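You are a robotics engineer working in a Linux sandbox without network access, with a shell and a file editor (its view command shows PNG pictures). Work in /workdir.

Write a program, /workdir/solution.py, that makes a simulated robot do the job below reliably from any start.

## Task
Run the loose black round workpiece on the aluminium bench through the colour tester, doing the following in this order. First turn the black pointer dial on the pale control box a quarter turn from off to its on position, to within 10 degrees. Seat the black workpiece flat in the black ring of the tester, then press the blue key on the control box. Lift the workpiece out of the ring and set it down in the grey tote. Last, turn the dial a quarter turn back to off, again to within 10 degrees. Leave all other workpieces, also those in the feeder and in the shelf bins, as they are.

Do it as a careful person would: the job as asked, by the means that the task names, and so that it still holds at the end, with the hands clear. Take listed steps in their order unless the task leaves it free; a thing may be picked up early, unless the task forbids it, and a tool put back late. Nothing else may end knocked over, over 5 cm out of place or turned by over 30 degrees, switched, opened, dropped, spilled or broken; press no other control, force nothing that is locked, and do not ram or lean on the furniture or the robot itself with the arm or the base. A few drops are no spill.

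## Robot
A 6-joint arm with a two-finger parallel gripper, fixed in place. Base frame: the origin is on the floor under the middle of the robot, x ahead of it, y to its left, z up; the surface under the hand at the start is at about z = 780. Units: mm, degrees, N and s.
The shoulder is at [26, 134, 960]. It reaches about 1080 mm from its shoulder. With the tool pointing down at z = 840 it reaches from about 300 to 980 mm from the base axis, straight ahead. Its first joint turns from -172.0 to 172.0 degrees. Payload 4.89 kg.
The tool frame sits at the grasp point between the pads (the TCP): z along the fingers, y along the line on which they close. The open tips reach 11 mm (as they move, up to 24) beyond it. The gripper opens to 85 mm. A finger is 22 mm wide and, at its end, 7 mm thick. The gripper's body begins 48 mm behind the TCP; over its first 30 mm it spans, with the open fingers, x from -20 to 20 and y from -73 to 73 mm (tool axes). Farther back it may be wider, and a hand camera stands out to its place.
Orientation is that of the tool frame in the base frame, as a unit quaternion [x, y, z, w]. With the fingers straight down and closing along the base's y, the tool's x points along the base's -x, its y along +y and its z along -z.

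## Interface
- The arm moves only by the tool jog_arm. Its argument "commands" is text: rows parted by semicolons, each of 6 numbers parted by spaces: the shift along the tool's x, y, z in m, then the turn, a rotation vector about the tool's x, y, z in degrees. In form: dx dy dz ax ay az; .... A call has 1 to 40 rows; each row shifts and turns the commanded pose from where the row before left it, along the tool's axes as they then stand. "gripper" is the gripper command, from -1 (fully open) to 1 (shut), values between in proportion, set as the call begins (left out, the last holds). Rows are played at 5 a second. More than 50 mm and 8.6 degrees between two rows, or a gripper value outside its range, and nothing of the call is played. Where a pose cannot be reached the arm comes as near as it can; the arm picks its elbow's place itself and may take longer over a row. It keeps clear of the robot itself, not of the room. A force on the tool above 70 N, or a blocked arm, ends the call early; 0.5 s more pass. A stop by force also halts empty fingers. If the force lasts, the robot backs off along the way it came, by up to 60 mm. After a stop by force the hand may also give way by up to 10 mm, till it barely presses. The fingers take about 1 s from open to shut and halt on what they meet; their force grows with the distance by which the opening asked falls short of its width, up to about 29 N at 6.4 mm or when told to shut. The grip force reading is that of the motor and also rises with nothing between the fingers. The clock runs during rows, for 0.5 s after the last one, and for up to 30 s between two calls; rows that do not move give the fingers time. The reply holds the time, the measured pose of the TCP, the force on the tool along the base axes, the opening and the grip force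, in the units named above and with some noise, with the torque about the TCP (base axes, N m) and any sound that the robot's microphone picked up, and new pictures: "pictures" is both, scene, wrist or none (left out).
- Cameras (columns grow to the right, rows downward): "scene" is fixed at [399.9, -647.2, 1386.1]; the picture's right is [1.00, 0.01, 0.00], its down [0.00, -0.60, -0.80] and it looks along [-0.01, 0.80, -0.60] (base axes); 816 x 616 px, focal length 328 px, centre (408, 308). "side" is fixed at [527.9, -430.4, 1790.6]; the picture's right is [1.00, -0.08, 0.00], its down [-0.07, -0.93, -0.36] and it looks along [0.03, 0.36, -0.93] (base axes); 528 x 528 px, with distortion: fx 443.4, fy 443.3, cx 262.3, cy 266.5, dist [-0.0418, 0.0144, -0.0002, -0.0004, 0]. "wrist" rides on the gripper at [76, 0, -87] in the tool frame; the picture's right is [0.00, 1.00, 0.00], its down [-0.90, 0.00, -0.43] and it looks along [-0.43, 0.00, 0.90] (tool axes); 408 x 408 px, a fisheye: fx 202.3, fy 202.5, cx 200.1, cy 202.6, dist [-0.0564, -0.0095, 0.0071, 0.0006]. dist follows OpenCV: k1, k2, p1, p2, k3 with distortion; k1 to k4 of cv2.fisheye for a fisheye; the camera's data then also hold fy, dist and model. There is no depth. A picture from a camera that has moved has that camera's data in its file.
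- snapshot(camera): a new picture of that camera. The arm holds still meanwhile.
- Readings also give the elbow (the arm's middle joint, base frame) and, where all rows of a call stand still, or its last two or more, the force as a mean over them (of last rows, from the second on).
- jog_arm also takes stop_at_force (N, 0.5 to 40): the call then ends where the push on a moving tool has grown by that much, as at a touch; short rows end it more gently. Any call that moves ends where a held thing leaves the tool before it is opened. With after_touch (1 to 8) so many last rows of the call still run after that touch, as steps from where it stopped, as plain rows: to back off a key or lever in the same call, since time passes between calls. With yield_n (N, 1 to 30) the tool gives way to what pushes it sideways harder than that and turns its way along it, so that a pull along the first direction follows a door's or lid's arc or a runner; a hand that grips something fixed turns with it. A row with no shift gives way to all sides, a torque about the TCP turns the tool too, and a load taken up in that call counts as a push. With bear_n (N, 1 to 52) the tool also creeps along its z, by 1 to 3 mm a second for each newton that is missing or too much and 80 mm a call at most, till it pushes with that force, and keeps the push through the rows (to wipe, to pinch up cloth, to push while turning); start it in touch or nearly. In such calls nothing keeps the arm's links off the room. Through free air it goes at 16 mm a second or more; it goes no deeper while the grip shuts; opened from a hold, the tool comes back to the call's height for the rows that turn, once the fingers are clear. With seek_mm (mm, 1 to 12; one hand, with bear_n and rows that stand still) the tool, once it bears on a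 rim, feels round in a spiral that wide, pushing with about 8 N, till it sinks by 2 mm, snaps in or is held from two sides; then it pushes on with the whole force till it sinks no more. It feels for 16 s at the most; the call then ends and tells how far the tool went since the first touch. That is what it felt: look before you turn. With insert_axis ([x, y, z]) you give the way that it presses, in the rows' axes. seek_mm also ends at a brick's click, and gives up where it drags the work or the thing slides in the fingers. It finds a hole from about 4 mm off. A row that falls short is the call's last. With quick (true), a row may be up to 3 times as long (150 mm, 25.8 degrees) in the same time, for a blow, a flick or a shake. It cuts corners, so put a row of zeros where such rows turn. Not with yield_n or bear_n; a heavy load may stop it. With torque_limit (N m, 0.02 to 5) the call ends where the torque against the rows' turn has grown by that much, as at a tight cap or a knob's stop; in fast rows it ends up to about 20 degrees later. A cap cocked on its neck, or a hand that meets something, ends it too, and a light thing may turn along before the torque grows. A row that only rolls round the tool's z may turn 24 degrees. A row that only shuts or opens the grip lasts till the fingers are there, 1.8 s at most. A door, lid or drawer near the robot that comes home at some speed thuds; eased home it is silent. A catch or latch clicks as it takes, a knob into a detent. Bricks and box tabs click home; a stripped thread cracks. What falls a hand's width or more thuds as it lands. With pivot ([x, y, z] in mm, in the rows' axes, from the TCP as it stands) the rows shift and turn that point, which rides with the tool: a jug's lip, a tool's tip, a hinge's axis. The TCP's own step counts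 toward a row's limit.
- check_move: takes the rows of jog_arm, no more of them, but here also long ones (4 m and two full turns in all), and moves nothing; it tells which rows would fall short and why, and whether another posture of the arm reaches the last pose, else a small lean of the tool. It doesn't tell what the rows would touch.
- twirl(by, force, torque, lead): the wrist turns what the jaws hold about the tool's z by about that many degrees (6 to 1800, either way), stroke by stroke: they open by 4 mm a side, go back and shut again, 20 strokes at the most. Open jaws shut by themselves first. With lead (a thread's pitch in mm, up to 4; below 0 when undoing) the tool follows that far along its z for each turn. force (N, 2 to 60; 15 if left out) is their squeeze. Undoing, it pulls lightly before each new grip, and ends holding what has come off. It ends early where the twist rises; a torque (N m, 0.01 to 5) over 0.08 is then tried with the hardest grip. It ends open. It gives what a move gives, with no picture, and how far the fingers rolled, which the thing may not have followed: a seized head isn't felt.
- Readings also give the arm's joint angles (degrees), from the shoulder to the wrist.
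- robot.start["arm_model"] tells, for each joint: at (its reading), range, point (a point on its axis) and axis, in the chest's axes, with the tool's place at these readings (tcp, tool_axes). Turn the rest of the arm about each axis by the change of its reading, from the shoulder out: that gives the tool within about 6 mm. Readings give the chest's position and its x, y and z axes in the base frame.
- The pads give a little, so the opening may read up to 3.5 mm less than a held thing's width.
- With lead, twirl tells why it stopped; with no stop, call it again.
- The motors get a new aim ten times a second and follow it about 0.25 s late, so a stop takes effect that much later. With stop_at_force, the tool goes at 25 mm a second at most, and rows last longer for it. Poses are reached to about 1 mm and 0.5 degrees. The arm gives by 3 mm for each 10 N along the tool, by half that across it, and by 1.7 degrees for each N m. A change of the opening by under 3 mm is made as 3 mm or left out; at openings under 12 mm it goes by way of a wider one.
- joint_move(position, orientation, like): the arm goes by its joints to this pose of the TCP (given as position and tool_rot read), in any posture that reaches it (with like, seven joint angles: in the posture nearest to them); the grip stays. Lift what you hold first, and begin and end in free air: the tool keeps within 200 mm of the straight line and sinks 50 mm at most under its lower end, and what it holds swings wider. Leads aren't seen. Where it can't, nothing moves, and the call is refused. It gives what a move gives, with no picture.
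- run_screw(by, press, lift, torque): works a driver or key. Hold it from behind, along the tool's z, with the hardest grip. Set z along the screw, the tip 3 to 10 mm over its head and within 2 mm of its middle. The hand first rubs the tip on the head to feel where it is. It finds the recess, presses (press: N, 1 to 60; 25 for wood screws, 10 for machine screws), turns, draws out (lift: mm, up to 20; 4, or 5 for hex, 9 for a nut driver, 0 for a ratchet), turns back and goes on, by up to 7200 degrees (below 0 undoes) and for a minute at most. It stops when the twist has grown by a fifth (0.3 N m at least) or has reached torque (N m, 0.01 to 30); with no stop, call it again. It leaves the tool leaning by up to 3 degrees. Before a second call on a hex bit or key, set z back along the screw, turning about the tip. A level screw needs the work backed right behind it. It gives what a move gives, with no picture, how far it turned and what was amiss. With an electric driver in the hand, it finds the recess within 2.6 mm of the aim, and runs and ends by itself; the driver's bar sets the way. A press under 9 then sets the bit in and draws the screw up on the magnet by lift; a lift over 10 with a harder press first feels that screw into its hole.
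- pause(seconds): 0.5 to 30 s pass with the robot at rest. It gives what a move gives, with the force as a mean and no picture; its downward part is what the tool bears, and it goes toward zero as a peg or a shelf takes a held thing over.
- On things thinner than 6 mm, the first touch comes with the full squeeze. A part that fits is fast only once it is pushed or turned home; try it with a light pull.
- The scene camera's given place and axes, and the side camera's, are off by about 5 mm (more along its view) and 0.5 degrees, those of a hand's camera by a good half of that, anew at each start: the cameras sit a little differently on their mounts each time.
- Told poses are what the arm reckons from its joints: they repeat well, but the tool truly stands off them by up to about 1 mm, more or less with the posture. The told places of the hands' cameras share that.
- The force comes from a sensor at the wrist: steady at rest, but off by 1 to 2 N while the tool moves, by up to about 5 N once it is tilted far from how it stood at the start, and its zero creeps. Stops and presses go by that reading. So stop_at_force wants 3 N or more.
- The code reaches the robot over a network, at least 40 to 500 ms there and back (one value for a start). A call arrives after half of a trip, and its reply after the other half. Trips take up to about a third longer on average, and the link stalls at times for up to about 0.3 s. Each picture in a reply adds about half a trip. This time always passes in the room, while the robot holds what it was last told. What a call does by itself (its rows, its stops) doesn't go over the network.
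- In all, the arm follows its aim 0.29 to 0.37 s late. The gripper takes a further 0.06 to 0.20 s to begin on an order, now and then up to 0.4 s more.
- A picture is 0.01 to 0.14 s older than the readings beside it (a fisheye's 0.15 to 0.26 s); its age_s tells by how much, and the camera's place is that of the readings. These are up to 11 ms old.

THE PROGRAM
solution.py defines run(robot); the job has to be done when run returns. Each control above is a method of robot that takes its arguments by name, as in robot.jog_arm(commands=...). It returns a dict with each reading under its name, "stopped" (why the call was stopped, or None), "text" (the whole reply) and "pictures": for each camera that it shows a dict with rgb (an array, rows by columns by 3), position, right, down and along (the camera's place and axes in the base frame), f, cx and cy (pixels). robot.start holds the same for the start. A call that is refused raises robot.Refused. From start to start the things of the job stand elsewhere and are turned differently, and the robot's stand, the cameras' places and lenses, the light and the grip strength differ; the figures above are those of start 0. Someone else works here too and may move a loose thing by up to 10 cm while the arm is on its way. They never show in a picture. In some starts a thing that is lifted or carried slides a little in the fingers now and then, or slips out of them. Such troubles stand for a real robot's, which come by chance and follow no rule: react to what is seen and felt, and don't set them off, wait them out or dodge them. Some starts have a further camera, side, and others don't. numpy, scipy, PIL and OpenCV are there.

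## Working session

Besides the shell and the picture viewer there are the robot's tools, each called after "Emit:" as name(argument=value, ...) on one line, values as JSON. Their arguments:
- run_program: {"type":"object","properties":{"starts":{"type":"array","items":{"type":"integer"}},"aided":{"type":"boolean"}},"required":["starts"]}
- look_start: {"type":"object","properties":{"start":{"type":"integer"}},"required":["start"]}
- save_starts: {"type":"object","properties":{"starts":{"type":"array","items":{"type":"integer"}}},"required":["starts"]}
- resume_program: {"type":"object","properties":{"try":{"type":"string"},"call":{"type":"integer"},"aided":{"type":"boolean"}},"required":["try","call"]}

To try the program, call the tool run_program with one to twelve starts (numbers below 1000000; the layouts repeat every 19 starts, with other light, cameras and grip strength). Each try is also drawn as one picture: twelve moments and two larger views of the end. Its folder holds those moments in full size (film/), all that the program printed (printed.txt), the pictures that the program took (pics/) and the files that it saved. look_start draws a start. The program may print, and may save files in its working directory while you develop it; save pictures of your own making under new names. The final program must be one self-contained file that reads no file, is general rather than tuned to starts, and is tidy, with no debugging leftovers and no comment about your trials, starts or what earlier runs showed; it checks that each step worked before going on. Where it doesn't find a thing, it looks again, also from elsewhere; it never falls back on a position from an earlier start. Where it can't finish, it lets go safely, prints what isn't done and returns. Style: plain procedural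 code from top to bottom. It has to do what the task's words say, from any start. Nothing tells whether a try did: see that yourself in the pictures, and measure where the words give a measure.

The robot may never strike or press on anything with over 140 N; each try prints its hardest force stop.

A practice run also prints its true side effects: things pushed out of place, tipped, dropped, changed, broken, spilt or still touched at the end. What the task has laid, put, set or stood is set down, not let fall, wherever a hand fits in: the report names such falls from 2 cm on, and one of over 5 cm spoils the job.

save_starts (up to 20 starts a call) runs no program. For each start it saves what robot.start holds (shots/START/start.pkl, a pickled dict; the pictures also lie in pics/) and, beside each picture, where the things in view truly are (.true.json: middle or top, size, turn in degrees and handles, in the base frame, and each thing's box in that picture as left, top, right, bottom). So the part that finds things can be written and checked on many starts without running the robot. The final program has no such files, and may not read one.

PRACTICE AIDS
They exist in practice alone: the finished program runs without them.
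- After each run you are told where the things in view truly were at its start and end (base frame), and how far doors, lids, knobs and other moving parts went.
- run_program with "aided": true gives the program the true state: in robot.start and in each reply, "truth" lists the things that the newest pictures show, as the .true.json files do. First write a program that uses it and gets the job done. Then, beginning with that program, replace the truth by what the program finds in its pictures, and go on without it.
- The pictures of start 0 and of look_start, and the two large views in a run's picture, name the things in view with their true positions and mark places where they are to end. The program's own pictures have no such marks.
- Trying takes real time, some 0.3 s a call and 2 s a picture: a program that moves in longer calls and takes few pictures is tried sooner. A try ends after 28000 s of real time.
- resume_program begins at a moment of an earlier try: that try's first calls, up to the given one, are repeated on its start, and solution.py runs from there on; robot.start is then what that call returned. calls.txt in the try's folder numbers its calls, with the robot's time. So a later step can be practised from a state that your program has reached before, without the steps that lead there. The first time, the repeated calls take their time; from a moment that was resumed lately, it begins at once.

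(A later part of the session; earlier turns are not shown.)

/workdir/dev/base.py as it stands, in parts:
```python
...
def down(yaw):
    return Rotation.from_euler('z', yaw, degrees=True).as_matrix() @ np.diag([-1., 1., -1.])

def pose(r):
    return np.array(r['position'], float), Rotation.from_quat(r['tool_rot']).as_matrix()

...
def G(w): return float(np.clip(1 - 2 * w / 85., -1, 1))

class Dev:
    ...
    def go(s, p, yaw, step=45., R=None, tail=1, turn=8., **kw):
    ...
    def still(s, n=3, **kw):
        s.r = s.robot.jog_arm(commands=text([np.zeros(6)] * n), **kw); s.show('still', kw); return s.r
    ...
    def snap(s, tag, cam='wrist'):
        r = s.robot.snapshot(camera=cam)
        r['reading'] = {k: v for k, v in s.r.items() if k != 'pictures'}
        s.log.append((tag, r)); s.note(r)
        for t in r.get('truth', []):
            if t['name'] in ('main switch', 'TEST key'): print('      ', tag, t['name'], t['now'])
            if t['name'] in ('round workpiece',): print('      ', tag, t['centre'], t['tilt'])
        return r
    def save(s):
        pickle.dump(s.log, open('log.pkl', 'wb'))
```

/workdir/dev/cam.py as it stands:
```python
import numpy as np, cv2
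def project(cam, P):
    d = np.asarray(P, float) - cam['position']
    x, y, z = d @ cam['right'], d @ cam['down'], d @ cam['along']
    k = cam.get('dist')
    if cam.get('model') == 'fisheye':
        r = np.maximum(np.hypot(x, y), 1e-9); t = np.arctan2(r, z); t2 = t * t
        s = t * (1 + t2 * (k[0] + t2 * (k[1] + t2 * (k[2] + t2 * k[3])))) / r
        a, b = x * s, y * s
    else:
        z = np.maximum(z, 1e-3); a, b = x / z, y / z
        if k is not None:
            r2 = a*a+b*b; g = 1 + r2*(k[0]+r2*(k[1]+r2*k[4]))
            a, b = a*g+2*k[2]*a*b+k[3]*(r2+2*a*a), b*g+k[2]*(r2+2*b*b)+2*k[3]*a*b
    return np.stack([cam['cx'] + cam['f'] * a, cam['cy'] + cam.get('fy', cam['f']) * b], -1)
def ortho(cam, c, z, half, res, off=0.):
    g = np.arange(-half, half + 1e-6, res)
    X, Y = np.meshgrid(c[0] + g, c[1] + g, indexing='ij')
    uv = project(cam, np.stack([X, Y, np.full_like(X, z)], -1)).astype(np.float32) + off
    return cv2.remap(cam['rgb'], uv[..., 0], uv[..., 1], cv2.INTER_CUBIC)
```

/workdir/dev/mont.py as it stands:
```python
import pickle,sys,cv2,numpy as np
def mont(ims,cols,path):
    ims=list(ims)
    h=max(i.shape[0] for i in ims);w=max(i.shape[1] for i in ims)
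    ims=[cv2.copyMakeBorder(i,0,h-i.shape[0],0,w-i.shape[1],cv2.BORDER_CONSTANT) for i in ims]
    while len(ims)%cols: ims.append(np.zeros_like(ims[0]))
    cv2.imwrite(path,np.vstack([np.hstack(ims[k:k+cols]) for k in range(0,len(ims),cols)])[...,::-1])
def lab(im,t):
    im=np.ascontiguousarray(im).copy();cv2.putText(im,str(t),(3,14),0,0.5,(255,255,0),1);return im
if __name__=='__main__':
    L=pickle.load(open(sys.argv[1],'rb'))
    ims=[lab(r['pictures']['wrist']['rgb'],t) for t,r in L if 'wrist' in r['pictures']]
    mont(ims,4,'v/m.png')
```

```bash
cd /workdir; grep -v -E "^(clock|position|tool_rot|ft_force|moment|grip_|joint angles|elbow|chest|joints allow)" runs/003_start0/printed.txt | sed -e 's/"joints allow a turn about the tool.s z of": \[[^]]*\]//' | grep -v -E "\[980.0|\[467.0|TEST key -0.0|\[472.0, 202.0, 791" | cut -c1-250 | head -135; python3 - <<'E'
import sys;sys.path.insert(0,'dev')
from mont import *
L=pickle.load(open('runs/003_start0/log.pkl','rb'))
keep='pre gripped y-90 on wp wplow held overring overring2 seated open above overkey overkey2 press4 lamp2 lifted intote'.split()+['tote open','tote after']
mont([lab(r['pictures']['wrist']['rgb'],t) for t,r in L if 'wrist' in r['pictures'] and t in keep],4,'v/m.png')
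E
```

```text
[ 822. -218. 1000.] 0 -> [821.7, -218.4, 999.6] [0.11 0.   0.11] F [-0.3, 0.4, 0.5] M [-0.06, -0.03, 0.01] w 21.8 0.0 t 3.7 None {}
[ 822. -218.  890.] 0 -> [821.9, -218.2, 889.7] [0.11 0.   0.11] F [0.0, 0.2, 0.5] M [-0.04, -0.01, 0.02] w 21.8 0.0 t 5.2 None {}
       pre main switch 0.0
[ 822. -218.  850.] 0 -> [822.3, -218.4, 864.7] [0.11 0.   0.11] F [-0.3, 0.4, 1.2] M [-0.06, -0.05, 0.01] w 21.8 0.0 t 7.6 stopped in row 9: the force on the tool changed by as much as was asked; the commanded pose now lies on the row's line, as far
stopped in row 9: the force on the tool changed by as much as was asked; the commanded pose now lies on the row's line, as far along as the tool got
still {} -> [822.2, -218.4, 864.8] [0.11 0.   0.11] F [-0.3, 0.2, 0.9] M [-0.04, -0.05, 0.02] w 22.6 0.2 t 8.9 None {'mean force': [-0.34, 0.28, 0.82], }
[ 822.  -218.   867.8] 0 -> [821.0, -217.6, 867.8] [0.11 0.   0.11] F [0.7, 0.4, 0.1] M [-0.05, 0.11, 0.0] w 21.8 0.1 t 9.9 None {}
       low main switch 0.0
still {'gripper': 1.0} -> [821.2, -218.1, 867.8] [ 0.  0. -0.] F [0.7, -2.2, -0.1] M [-0.11, -0.07, -0.01] w 10.0 28.7 t 11.3 None {'mean force': [1.03, -1.19, 0.14], }
still {} -> [821.2, -218.0, 867.8] [ 0.  0. -0.] F [0.5, -2.2, 0.0] M [-0.13, -0.25, -0.01] w 10.0 28.6 t 12.6 None {'mean force': [0.92, -2.16, 0.28], }
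       gripped main switch -0.0
[ 822.  -218.   867.8] -10 -> [821.3, -217.9, 867.8] [-9.76  0.01 -0.11] F [0.6, 0.2, 0.4] M [-0.04, 0.26, 0.04] w 10.0 29.0 t 14.2 None {}
       y-10 main switch 9.8
[ 822.  -218.   867.8] -20 -> [821.3, -217.8, 867.8] [-19.92   0.02  -0.11] F [-0.2, 0.9, 1.2] M [-0.03, 0.07, 0.02] w 10.0 28.5 t 15.8 None {}
       y-20 main switch 19.9
[ 822.  -218.   867.8] -30 -> [821.4, -217.7, 867.8] [-29.91   0.    -0.  ] F [-0.1, 0.6, 1.1] M [0.13, 0.29, 0.0] w 10.0 29.0 t 17.3 None {}
       y-30 main switch 29.9
[ 822.  -218.   867.8] -45 -> [821.5, -217.6, 868.0] [-44.92   0.    -0.  ] F [-0.2, 1.1, 0.5] M [-0.31, -0.25, 0.0] w 10.0 28.9 t 19.1 None {}
       y-45 main switch 44.9
[ 822.  -218.   867.8] -60 -> [821.6, -217.5, 868.0] [-60.1   0.   -0. ] F [0.1, 0.2, 0.8] M [0.28, 0.19, 0.02] w 10.0 28.7 t 20.9 None {}
       y-60 main switch 60.1
[ 822.  -218.   867.8] -75 -> [821.8, -217.5, 868.0] [-74.89   0.    -0.  ] F [0.3, 1.2, 0.4] M [-0.42, -0.07, -0.03] w 10.0 28.7 t 22.7 None {}
       y-75 main switch 74.9
[ 822.  -218.   867.8] -85 -> [821.9, -217.4, 868.0] [-85.06   0.    -0.  ] F [-0.3, 0.5, 0.6] M [0.07, -0.19, -0.03] w 10.0 28.9 t 24.2 None {}
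       y-85 main switch 85.0
[ 822.  -218.   867.8] -90 -> [822.0, -217.4, 868.0] [-90.   0.  -0.] F [0.4, 1.0, -0.1] M [0.06, 0.01, 0.13] w 10.0 29.0 t 25.6 None {, 'heard': 'click'}
       y-90 main switch 90.0
heard: click
still {'gripper': 0.4117647058823529} -> [821.0, -217.5, 868.1] [-90.   0.  -0.] F [0.3, 0.6, 0.1] M [-0.08, 0.04, 0.0] w 24.8 0.0 t 26.8 None {'mean force': [0.4, 0.74, -0.17], }
still {} -> [821.0, -217.5, 868.0] [-90.   0.  -0.] F [0.2, 0.6, -0.1] M [-0.09, 0.02, 0.0] w 24.8 0.0 t 28.1 None {'mean force': [0.27, 0.66, -0.16], }
[ 822. -218.  920.] -90 -> [821.4, -217.0, 919.7] [-90.   0.  -0.] F [-0.4, 0.2, -0.1] M [-0.03, -0.06, -0.01] w 24.8 0.0 t 29.4 None {}
still {'gripper': -1.0} -> [821.4, -217.0, 919.6] [-90.   0.  -0.] F [-0.3, 0.2, -0.3] M [-0.03, -0.05, -0.01] w 84.7 0.1 t 31.1 None {'mean force': [-0.4, 0.24, -0.13], }
       on main switch 90.0
       on main switch 90.0
[ 822. -218. 1000.] -90 -> [821.6, -217.1, 999.9] [-90.   0.  -0.] F [-0.3, 0.6, -0.2] M [-0.09, -0.03, 0.0] w 84.7 0.0 t 32.6 None {}
[ 472.  202. 1000.] -90 -> [471.8, 202.4, 999.3] [-90.   0.  -0.] F [-0.3, 0.0, 0.1] M [0.01, -0.05, 0.0] w 84.7 0.1 t 36.0 None {}
[472. 202. 860.] -90 -> [471.4, 202.7, 859.2] [-90.   0.  -0.] F [0.0, 0.7, 0.2] M [-0.1, 0.0, 0.03] w 59.9 0.0 t 37.7 None {}
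       wp main switch 90.0
[472. 202. 811.] -90 -> [471.7, 201.9, 810.8] [-90.   0.  -0.] F [-0.1, 0.7, 0.0] M [-0.1, -0.03, 0.03] w 59.9 0.1 t 39.5 None {}
       wplow main switch 90.0
       wplow main switch 90.0
       wplow main switch 90.0
still {'gripper': 1.0} -> [471.7, 202.0, 811.0] [-90.   0.  -0.] F [-0.2, 0.7, 0.2] M [-0.1, -0.04, 0.03] w 39.2 28.6 t 41.1 None {'mean force': [-0.14, 0.62, 0.21], }
still {} -> [471.7, 202.0, 811.0] [-90.   0.  -0.] F [0.1, 0.7, 0.2] M [-0.09, 0.01, 0.02] w 39.2 28.3 t 42.4 None {'mean force': [-0.13, 0.61, 0.25], }
       wpgrip main switch 90.0
[472. 202. 880.] -90 -> [471.9, 202.2, 879.7] [-90.   0.  -0.] F [-0.6, 0.7, -0.7] M [-0.09, -0.08, -0.01] w 39.2 28.3 t 43.8 None {}
       held main switch 90.0
       held [472.0, 202.0, 860.0] 0
[825. -10. 880.] -90 -> [824.7, -10.3, 879.9] [-90.   0.  -0.] F [-0.4, 0.7, 0.0] M [-0.1, -0.04, 0.01] w 39.2 28.6 t 46.8 None {}
       overring main switch 90.0
       overring [825.0, -10.0, 860.0] 0
[825. -10. 835.] -90 -> [824.7, -9.9, 835.0] [-90.   0.  -0.] F [-0.3, 0.7, 0.1] M [-0.11, -0.05, 0.02] w 39.2 28.7 t 48.0 None {}
       overring2 main switch 90.0
       overring2 [825.0, -10.0, 816.0] 0
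[825. -10. 805.] -90 -> [824.6, -9.9, 820.7] [-90.   0.  -0.] F [-0.1, -0.2, 0.8] M [0.01, -0.05, 0.01] w 39.2 28.4 t 50.8 stopped in row 10: the force on the tool changed by as much as was asked; the commanded pose now lies on the row's line, as far
stopped in row 10: the force on the tool changed by as much as was asked; the commanded pose now lies on the row's line, as far along as the tool got
still {} -> [824.6, -9.9, 820.7] [-90.   0.  -0.] F [-0.3, -0.1, 0.5] M [0.01, -0.04, 0.02] w 39.2 29.0 t 52.1 None {'mean force': [-0.31, -0.06, 0.49], }
       seated main switch 90.0
       seated [825.0, -10.0, 801.0] 0
still {'gripper': -0.3647058823529412} -> [824.6, -9.9, 820.7] [-90.   0.  -0.] F [-0.2, -0.1, 0.2] M [0.01, -0.04, 0.01] w 58.5 0.1 t 53.4 None {'mean force': [-0.3, 0.0, 0.27], }
still {} -> [824.6, -9.9, 820.7] [-90.   0.  -0.] F [-0.3, 0.0, 0.1] M [-0.01, -0.04, 0.01] w 58.5 0.0 t 54.7 None {'mean force': [-0.29, 0.01, 0.25], }
       open main switch 90.0
       open [825.0, -10.0, 801.0] 0
[825. -10. 900.] -90 -> [825.0, -9.6, 900.1] [-90.   0.  -0.] F [-0.1, 0.5, -0.2] M [-0.06, 0.0, 0.0] w 58.5 0.0 t 56.1 None {}
       above main switch 90.0
       above [825.0, -10.0, 801.0] 0
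[825. -10. 950.] -90 -> [824.9, -9.9, 950.2] [-90.   0.  -0.] F [-0.4, -0.3, -0.1] M [0.05, -0.05, 0.0] w 58.8 0.2 t 57.5 None {}
[ 820. -316.  950.] -90 -> [820.2, -316.1, 950.2] [-90.    -0.16  -0.  ] F [-0.1, 0.8, 0.1] M [-0.11, -0.01, 0.01] w 0.0 23.3 t 59.8 None {}
       overkey main switch 90.0
       overkey [825.0, -10.0, 801.0] 0
[ 820. -316.  875.] -90 -> [820.5, -316.0, 875.2] [-90.   0.  -0.] F [0.0, -0.1, 0.2] M [0.01, 0.01, 0.0] w 0.0 23.0 t 61.1 None {}
       overkey2 main switch 90.0
       overkey2 [825.0, -10.0, 801.0] 0
[ 820. -316.  855.] -90 -> [820.8, -316.0, 860.7] [-90.    -0.16  -0.  ] F [0.0, 0.8, 1.7] M [-0.13, -0.02, 0.02] w 0.0 19.2 t 65.5 stopped in row 19: the force on the tool changed by as much as was asked; the commanded pose now lies on the row's lin
heard: click
stopped in row 19: the force on the tool changed by as much as was asked; the commanded pose now lies on the row's line, as far along as the tool got
still {} -> [820.8, -316.0, 860.8] [-90.    -0.16  -0.  ] F [0.1, 0.8, 1.6] M [-0.13, 0.01, 0.03] w 0.0 18.8 t 66.8 None {'mean force': [0.01, 0.91, 1.63], }
       touch main switch 90.0
       touch [825.0, -10.0, 801.0] 0
       touch TEST key 1.1
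[ 820.8 -316.   859.7] -90 -> [820.8, -316.0, 860.3] [-90.    -0.16  -0.  ] F [-0.1, 1.1, 2.8] M [-0.15, -0.01, 0.01] w 0.0 18.9 t 68.2 None {'mean force': [-0.12, 0.98, 2.29], }
       press0 main switch 90.0
       press0 [825.0, -10.0, 801.0] 0
       press0 TEST key 1.5
[ 820.8 -316.   858.7] -90 -> [820.8, -316.0, 860.3] [-90.    -0.16  -0.  ] F [-0.6, 1.3, 4.8] M [-0.13, -0.02, 0.02] w 0.0 19.4 t 69.6 None {'mean force': [-0.44, 1.25, 4.65], }
       press1 main switch 90.0
       press1 [825.0, -10.0, 801.0] 0
       press1 TEST key 1.5
[ 820.8 -316.   857.7] -90 -> [820.9, -316.0, 860.3] [-9.0e+01  2.4e-01 -8.0e-02] F [0.1, 1.1, 6.9] M [-0.06, 0.04, 0.02] w 0.0 19.0 t 71.0 None {'mean force': [0.68, 1.07, 6.7], }
       press2 main switch 90.0
       press2 [825.0, -10.0, 801.0] 0
       press2 TEST key 1.5
[ 820.8 -316.   856.7] -90 -> [820.8, -316.0, 860.2] [-9.e+01  8.e-02 -8.e-02] F [2.0, 1.2, 8.4] M [-0.04, -0.01, 0.02] w 0.0 18.6 t 72.3 None {'mean force': [2.08, 1.17, 8.33], }
       press3 main switch 90.0
       press3 [825.0, -10.0, 801.0] 0
       press3 TEST key 1.5
[ 820.8 -316.   855.7] -90 -> [820.8, -316.0, 860.2] [-9.e+01  8.e-02 -8.e-02] F [1.7, 1.5, 10.1] M [-0.06, 0.0, 0.01] w 0.0 19.1 t 73.7 None {'mean force': [1.73, 1.35, 10.15], }
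       press4 main switch 90.0
       press4 [825.0, -10.0, 801.0] 0
       press4 TEST key 1.5
       press main switch 90.0
       press [825.0, -10.0, 801.0] 0
       press TEST key 1.5
[ 820. -316.  950.] -90 -> [819.6, -315.9, 949.7] [-9.0e+01  4.1e-01 -8.0e-02] F [-0.6, 0.3, 0.5] M [-0.04, -0.08, -0.01] w 0.0 23.7 t 75.4 None {}
       pressed main switch 90.0
       pressed [825.0, -10.0, 801.0] 0
[825. -10. 950.] -90 -> [824.7, -9.9, 948.5] [-90.     0.32  -0.16] F [0.3, 0.1, 0.4] M [-0.01, 0.01, 0.0] w 58.1 0.1 t 77.8 None {}
       lamp main switch 90.0
       lamp [825.0, -10.0, 801.0] 0
[825. -10. 860.] -90 -> [824.8, -9.7, 859.2] [-90.     0.32  -0.16] F [0.0, 0.7, 0.3] M [-0.11, 0.0, 0.02] w 58.1 0.0 t 79.2 None {}
       lamp2 main switch 90.0
       lamp2 [825.0, -10.0, 801.0] 0
[825.  -10.  820.7] -90 -> [824.0, -9.6, 819.3] [-90.     0.32  -0.16] F [-0.3, 0.0, 1.0] M [-0.02, -0.04, 0.02] w 58.1 0.0 t 80.8 None {}
still {'gripper': 1.0} -> [824.0, -9.6, 819.6] [-90.     0.32  -0.16] F [-0.1, 0.5, 1.2] M [-0.06, -0.06, 0.02] w 39.2 28.5 t 82.2 None {'mean force': [-0.25, 0.34, 1.13], }
still {} -> [824.0, -9.6, 819.6] [-90.     0.32  -0.16] F [-0.3, 0.2, 1.3] M [-0.03, -0.07, 0.02] w 39.2 28.9 t 83.5 None {'mean force': [-0.22, 0.41, 1.3], }
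       regrip main switch 90.0
       regrip [824.0, -10.0, 801.0] 0
[825. -10. 960.] -90 -> [824.3, -9.5, 958.3] [-90.     0.32  -0.16] F [0.6, 0.8, -0.4] M [-0.1, 0.08, -0.01] w 39.6 28.6 t 85.9 None {}
       lifted main switch 90.0
       lifted [824.0, -10.0, 931.0] 0
[ 404. -283.  960.] -90 -> [403.3, -283.1, 961.4] [-90.     0.32  -0.16] F [-0.2, 0.3, -0.3] M [-0.01, -0.02, 0.01] w 39.6 29.3 t 89.3 None {}
       overtote main switch 90.0
       overtote [403.0, -283.0, 934.0] 0
[ 404. -283.  840.] -90 -> [403.0, -283.5, 841.4] [-90.     0.32  -0.16] F [0.3, 0.3, 0.0] M [-0.04, 0.05, 0.03] w 39.6 28.9 t 91.4 None {}
       intote main switch 90.0
       intote [403.0, -284.0, 814.0] 0
       intote main switch 90.0
       intote [403.0, -284.0, 814.0] 0
       intote main switch 90.0
       intote [403.0, -284.0, 814.0] 0
[ 404. -283.  805.] -90 -> [402.7, -283.2, 822.7] [-90.     0.32  -0.16] F [-0.8, 0.5, 0.7] M [-0.08, -0.11, 0.03] w 39.6 28.9 t 94.8 stopped in row 12: the force on the tool changed by as much as was asked; the commanded pose now lies on the row's l
still {} -> [402.7, -283.2, 822.7] [-90.     0.32  -0.16] F [-0.9, 0.5, 0.7] M [-0.07, -0.11, 0.03] w 39.6 28.4 t 96.1 None {'mean force': [-0.86, 0.48, 0.77], }
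still {'gripper': -0.2941176470588236} -> [402.7, -283.2, 822.7] [-90.     0.32  -0.16] F [-0.9, 0.5, 0.5] M [-0.08, -0.11, 0.02] w 55.5 0.1 t 97.4 None {'mean force': [-0.86, 0.49, 0.54], }
still {} -> [402.7, -283.2, 822.7] [-90.     0.32  -0.16] F [-1.0, 0.6, 0.7] M [-0.09, -0.12, 0.02] w 55.5 0.0 t 98.7 None {'mean force': [-0.87, 0.49, 0.49], }
       tote open main switch 90.0
```

View /workdir/v/m.png

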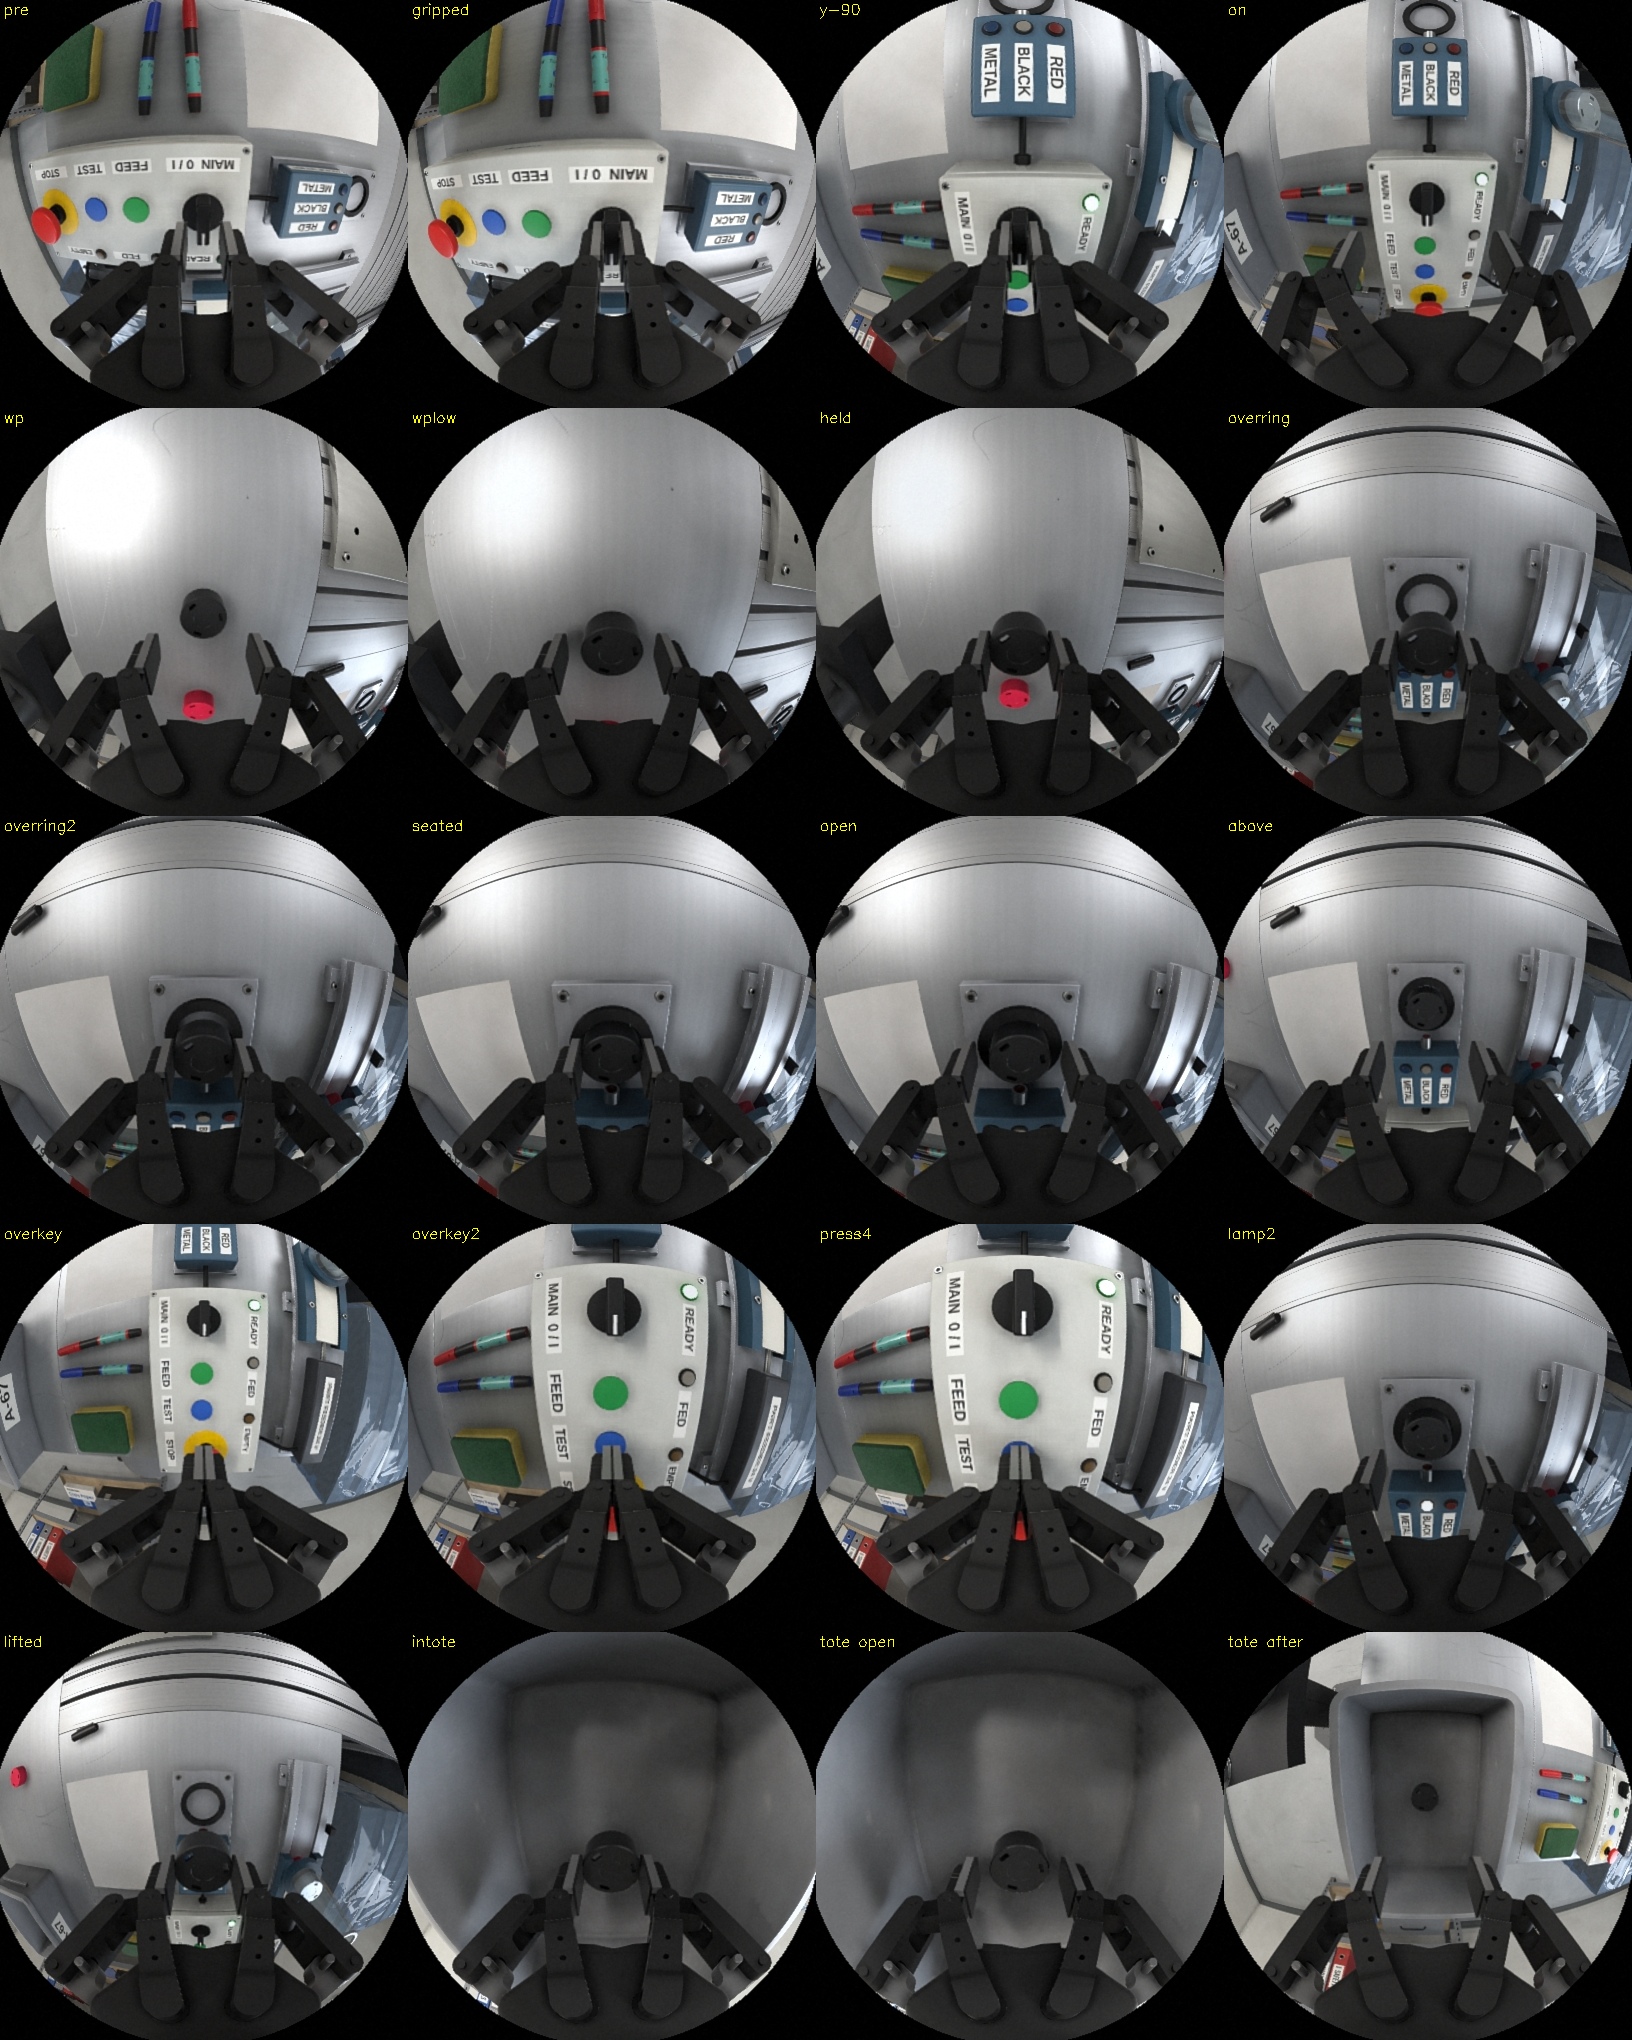

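```bash
cd /workdir; cat > /tmp/a.py <<'E'
import sys;sys.path.insert(0,'dev')
from cam import *;from mont import *
from scipy.spatial.transform import Rotation
ims=[]
def view(cam,p,R,ax,t):
    a=np.arange(-130,130,0.5);z=np.arange(-260,40,0.5)
    Z,A=np.meshgrid(z,a,indexing='ij')
    P=p+Z[...,None]*R[:,2]+A[...,None]*R[:,ax]
    uv=project(cam,P).astype(np.float32)
    im=cv2.remap(cam['rgb'],uv[...,0],uv[...,1],cv2.INTER_CUBIC);im=(255*(im/255.)**0.6).astype(np.uint8)
    for k in range(0,600,40): im[k,::4]=(255,255,0)
    for k in range(20,520,40): im[::4,k]=(255,255,0)
    im[520,:]=(255,0,0);im[:,260]=(255,0,0)
    return lab(im,t)
for i,ax in ((15,0),(0,0),(13,1)):
    s=pickle.load(open(f'shots/{i}/start.pkl','rb'))
    ims.append(view(s['pictures']['scene'],np.array(s['position']),Rotation.from_quat(s['tool_rot']).as_matrix(),ax,i))
L=pickle.load(open('runs/003_start0/log.pkl','rb'))
for t,r in L:
    if 'scene' in r['pictures']:
        s=r['reading'];ims.append(view(r['pictures']['scene'],np.array(s['position']),Rotation.from_quat(s['tool_rot']).as_matrix(),1,t))
mont(ims,3,'v/m.png')
E
python3 /tmp/a.py
```

```text
(no output)
```

View /workdir/v/m.png

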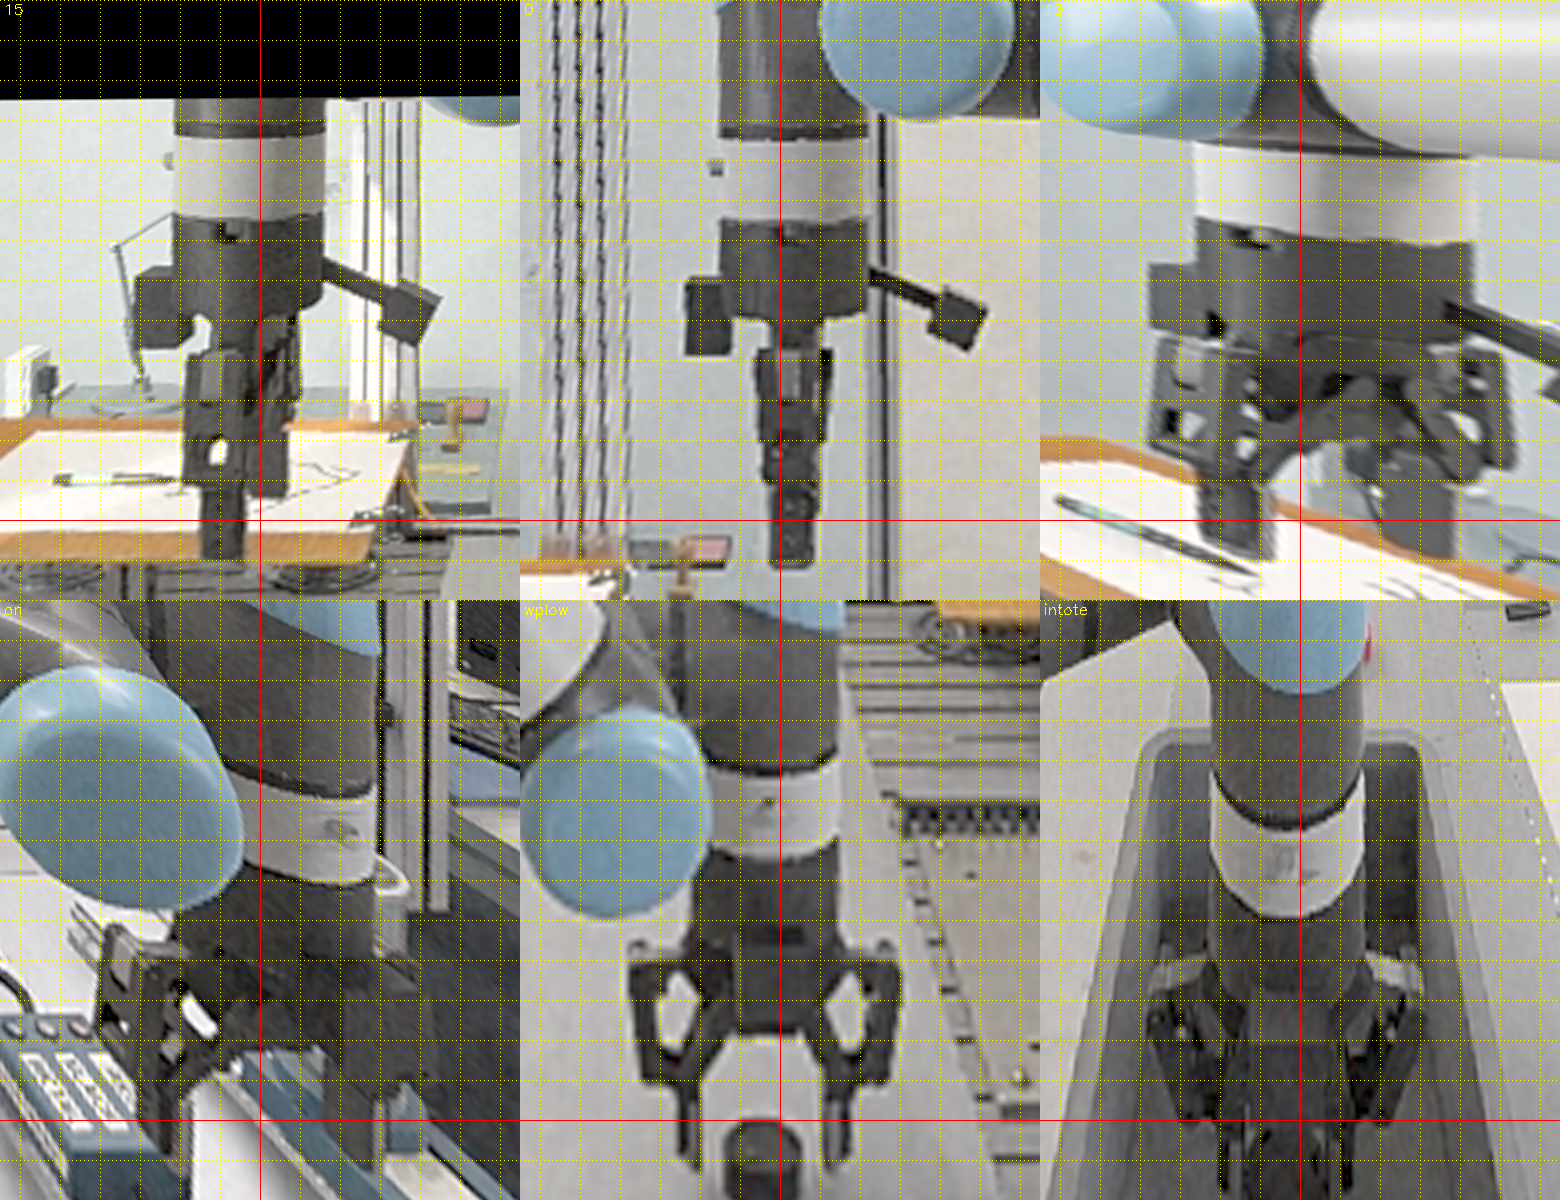

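```bash
cd /workdir; cat > dev/e3.py <<'E'
def pull_in(p, limit=795.):
    p = np.array(p, float)
    flat = np.sqrt(max(limit ** 2 - (p[2] + 242 - 960) ** 2, 0))
    rmax = np.hypot(flat + 100, 133)
    v = p[:2] - [60, 0]; r = np.linalg.norm(v)
    if r > rmax: p[:2] = [60, 0] + v * rmax / r
    return p

def black(r, d):
    c = [t for t in r.get('truth', []) if t['name'] == 'round workpiece']
    return c[0] if c else None

def run(robot):
    d = Dev(robot)
    try:
        job(d, robot)
    finally:
        d.save()

def job(d, robot):
    T = d.truth
    dial = np.array(T['main switch']['centre']); ring = np.array(T['tester nest']['top']); key = np.array(T['TEST key']['centre'])
    wp = np.array(T['round workpiece']['centre']); tote = np.array(T['crate']['top'])
    X = lambda p, z: np.array([p[0], p[1], z])
    d.go([520, -250, 1150], 0); d.snap('s1')
    d.go([520, 100, 1150], 0); d.snap('s2')
    d.go([720, -200, 1060], 0); d.snap('s3')
    mid = (dial + key) / 2
    d.go(pull_in(X(mid + [0, 30, 0], 940)), 80); d.snap('cal+')
    d.go(pull_in(X(mid, 940)), 0); d.snap('cal0')
    d.go(pull_in(X(mid + [0, -20, 0], 940)), -90); d.snap('cal-')
    d.go(pull_in(X(dial, 900)), 0); d.snap('dial')
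    d.go(X(dial, 890), 0, gripper=G(26))
    d.go(X(dial, 868), 0, step=5, stop_at_force=8)
    d.still(1, gripper=1.); d.still()
    d.go(X(dial, 868), -90, turn=6, torque_limit=0.6)
    d.still(1, gripper=G(26))
    d.go(X(dial, 900), -90); d.still(1, gripper=-1.); d.snap('on')
    d.go(X(dial, 950), -90)
    d.go(X(ring, 950), -90); d.snap('ring950')
    d.go(X(ring, 865), -90); d.snap('ring')
    d.go(X(ring, 1000), -90)
    d.go(X(wp, 1000), -90)
    for k in range(3):
        r = d.snap('wp1000'); b = black(r, d); wp = np.array(b['centre'])
        d.go(X(wp, 930), -90); r = d.snap('wp930'); b = black(r, d); wp = np.array(b['centre'])
        d.go(X(wp, 860), -90, gripper=G(60)); r = d.snap('wp860'); b = black(r, d)
        if np.linalg.norm(wp - b['centre']) > 2: print('MOVED'); d.go(X(wp, 1000), -90); continue
        d.go(X(wp, 809), -90, step=8, stop_at_force=8); r = d.snap('wplow'); b = black(r, d)
        if np.linalg.norm(wp - b['centre']) > 2: print('MOVED LATE'); d.go(X(wp, 1000), -90); continue
        break
    def inhand(tag):
        r = d.snap(tag); b = black(r, d); p, R = pose(d.r)
        print('INHAND', tag, np.round(R.T @ (b['centre'] - p), 1), b['tilt'], b['centre'], d.r['grip_width'], d.r['stopped'])
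        if d.r['grip_width'] < 30 or d.r['stopped']:
            d.still(5); d.snap('lost'); d.snap('lost', 'scene'); d.go(X(pose(d.r)[0], 1000), -90, gripper=-1.); d.snap('lost2')
            return False
        return True
    d.still(1, gripper=1.); d.still()
    if not inhand('grip'): return
    d.go(X(wp, 860), -90, step=20)
    if not inhand('lift'): return
    if not (tote[1] > -200): pass
    d.go(X(ring + [0, 70, 0], 860), -90, step=30)
    if not inhand('carried'): return
    d.go(X(ring, 840), -90, step=30)
    if not inhand('overring'): return
    d.go(X(ring, 805), -90, step=2, stop_at_force=6); d.snap('seated')
    d.still(1, gripper=G(58)); d.snap('open')
    d.go(X(ring, 865), -90); d.snap('inring')
    d.go(X(ring, 930), -90)
    d.go(pull_in(X(key + [-60, 0, 0], 930)), -90, gripper=1.)
    v = np.r_[key[:2] - [60, 0], 0]; v /= np.linalg.norm(v)
    lean = 8 if np.linalg.norm(key[:2] - [60, 0]) > 870 else 0
    R = Rotation.from_rotvec(np.cross(v, [0, 0, 1]) * np.radians(lean)).as_matrix() @ down(-90)
    top = X(key, 838)
    d.go(top - R[:, 2] * 54, 0, R=R); d.snap('overkey')
    d.go(top - R[:, 2] * 32, 0, R=R); d.snap('overkey2')
    d.go(top - R[:, 2] * 14, 0, R=R, step=2, stop_at_force=7); d.snap('pressed')
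    d.go(top - R[:, 2] * 70, 0, R=R)
    d.go(pull_in(X(key + [-60, 0, 0], 930)), -90)
    d.go(X(ring, 930), -90, gripper=G(58))
    d.go(X(ring, 865), -90); d.snap('lamp')
    d.go(X(ring, 819), -90, step=5, stop_at_force=8)
    d.still(1, gripper=1.); d.still()
    if not inhand('regrip'): return
    d.go(X(ring, 860), -90, step=15)
    if not inhand('lift2'): return
    d.go(X(ring, 960), -90, step=30)
    if not inhand('lift3'): return
    ty = (T['crate']['yaw'] + 180) % 180 - 180
    if ty < -150: ty += 180
    d.go(X(tote, 960), ty, step=35)
    if not inhand('overtote'): return
    t = [t for t in d.log[-1][1]['truth'] if t['name'] == 'crate'][0]
    if np.linalg.norm(tote - t['top']) > 3: print('TOTE MOVED', tote, t); tote = np.array(t['top']); d.go(X(tote, 960), ty)
    d.go(X(tote, 840), ty, step=20)
    if not inhand('intote'): return
    d.go(X(tote, 800), ty, step=3, stop_at_force=6)
    d.still(1, gripper=G(55))
    d.go(X(tote, 880), ty); d.snap('set')
    d.go(X(tote, 1000), ty); d.snap('set2')
    d.go(pull_in(X(dial, 960)), -90, gripper=-1.)
    d.go(X(dial, 900), -90); d.snap('on2')
    d.go(X(dial, 890), -90, gripper=G(26))
    d.go(X(dial, 868), -90, step=5, stop_at_force=8)
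    d.still(1, gripper=1.); d.still()
    d.go(X(dial, 868), 0, turn=6, torque_limit=0.6)
    d.still(1, gripper=G(26))
    d.go(X(dial, 900), 0); d.still(1, gripper=-1.); d.snap('off')
    d.go(pull_in(X(dial, 1000)), 0)
E
sed -i 's/{k: v for k, v in r.items() if k not in s.robot.start and k not in (.truth.,)})/r.get("heard",""))/' dev/base.py; sed -i '/for t in r.get(.truth., \[\]):$/,+2d' dev/base.py; sed -n '/def snap/,$p' dev/base.py; cat dev/base.py dev/e3.py > solution.py
```

```text
    def snap(s, tag, cam='wrist'):
        r = s.robot.snapshot(camera=cam)
        r['reading'] = {k: v for k, v in s.r.items() if k != 'pictures'}
        s.log.append((tag, r)); s.note(r)
        return r
    def save(s):
        pickle.dump(s.log, open('log.pkl', 'wb'))
```

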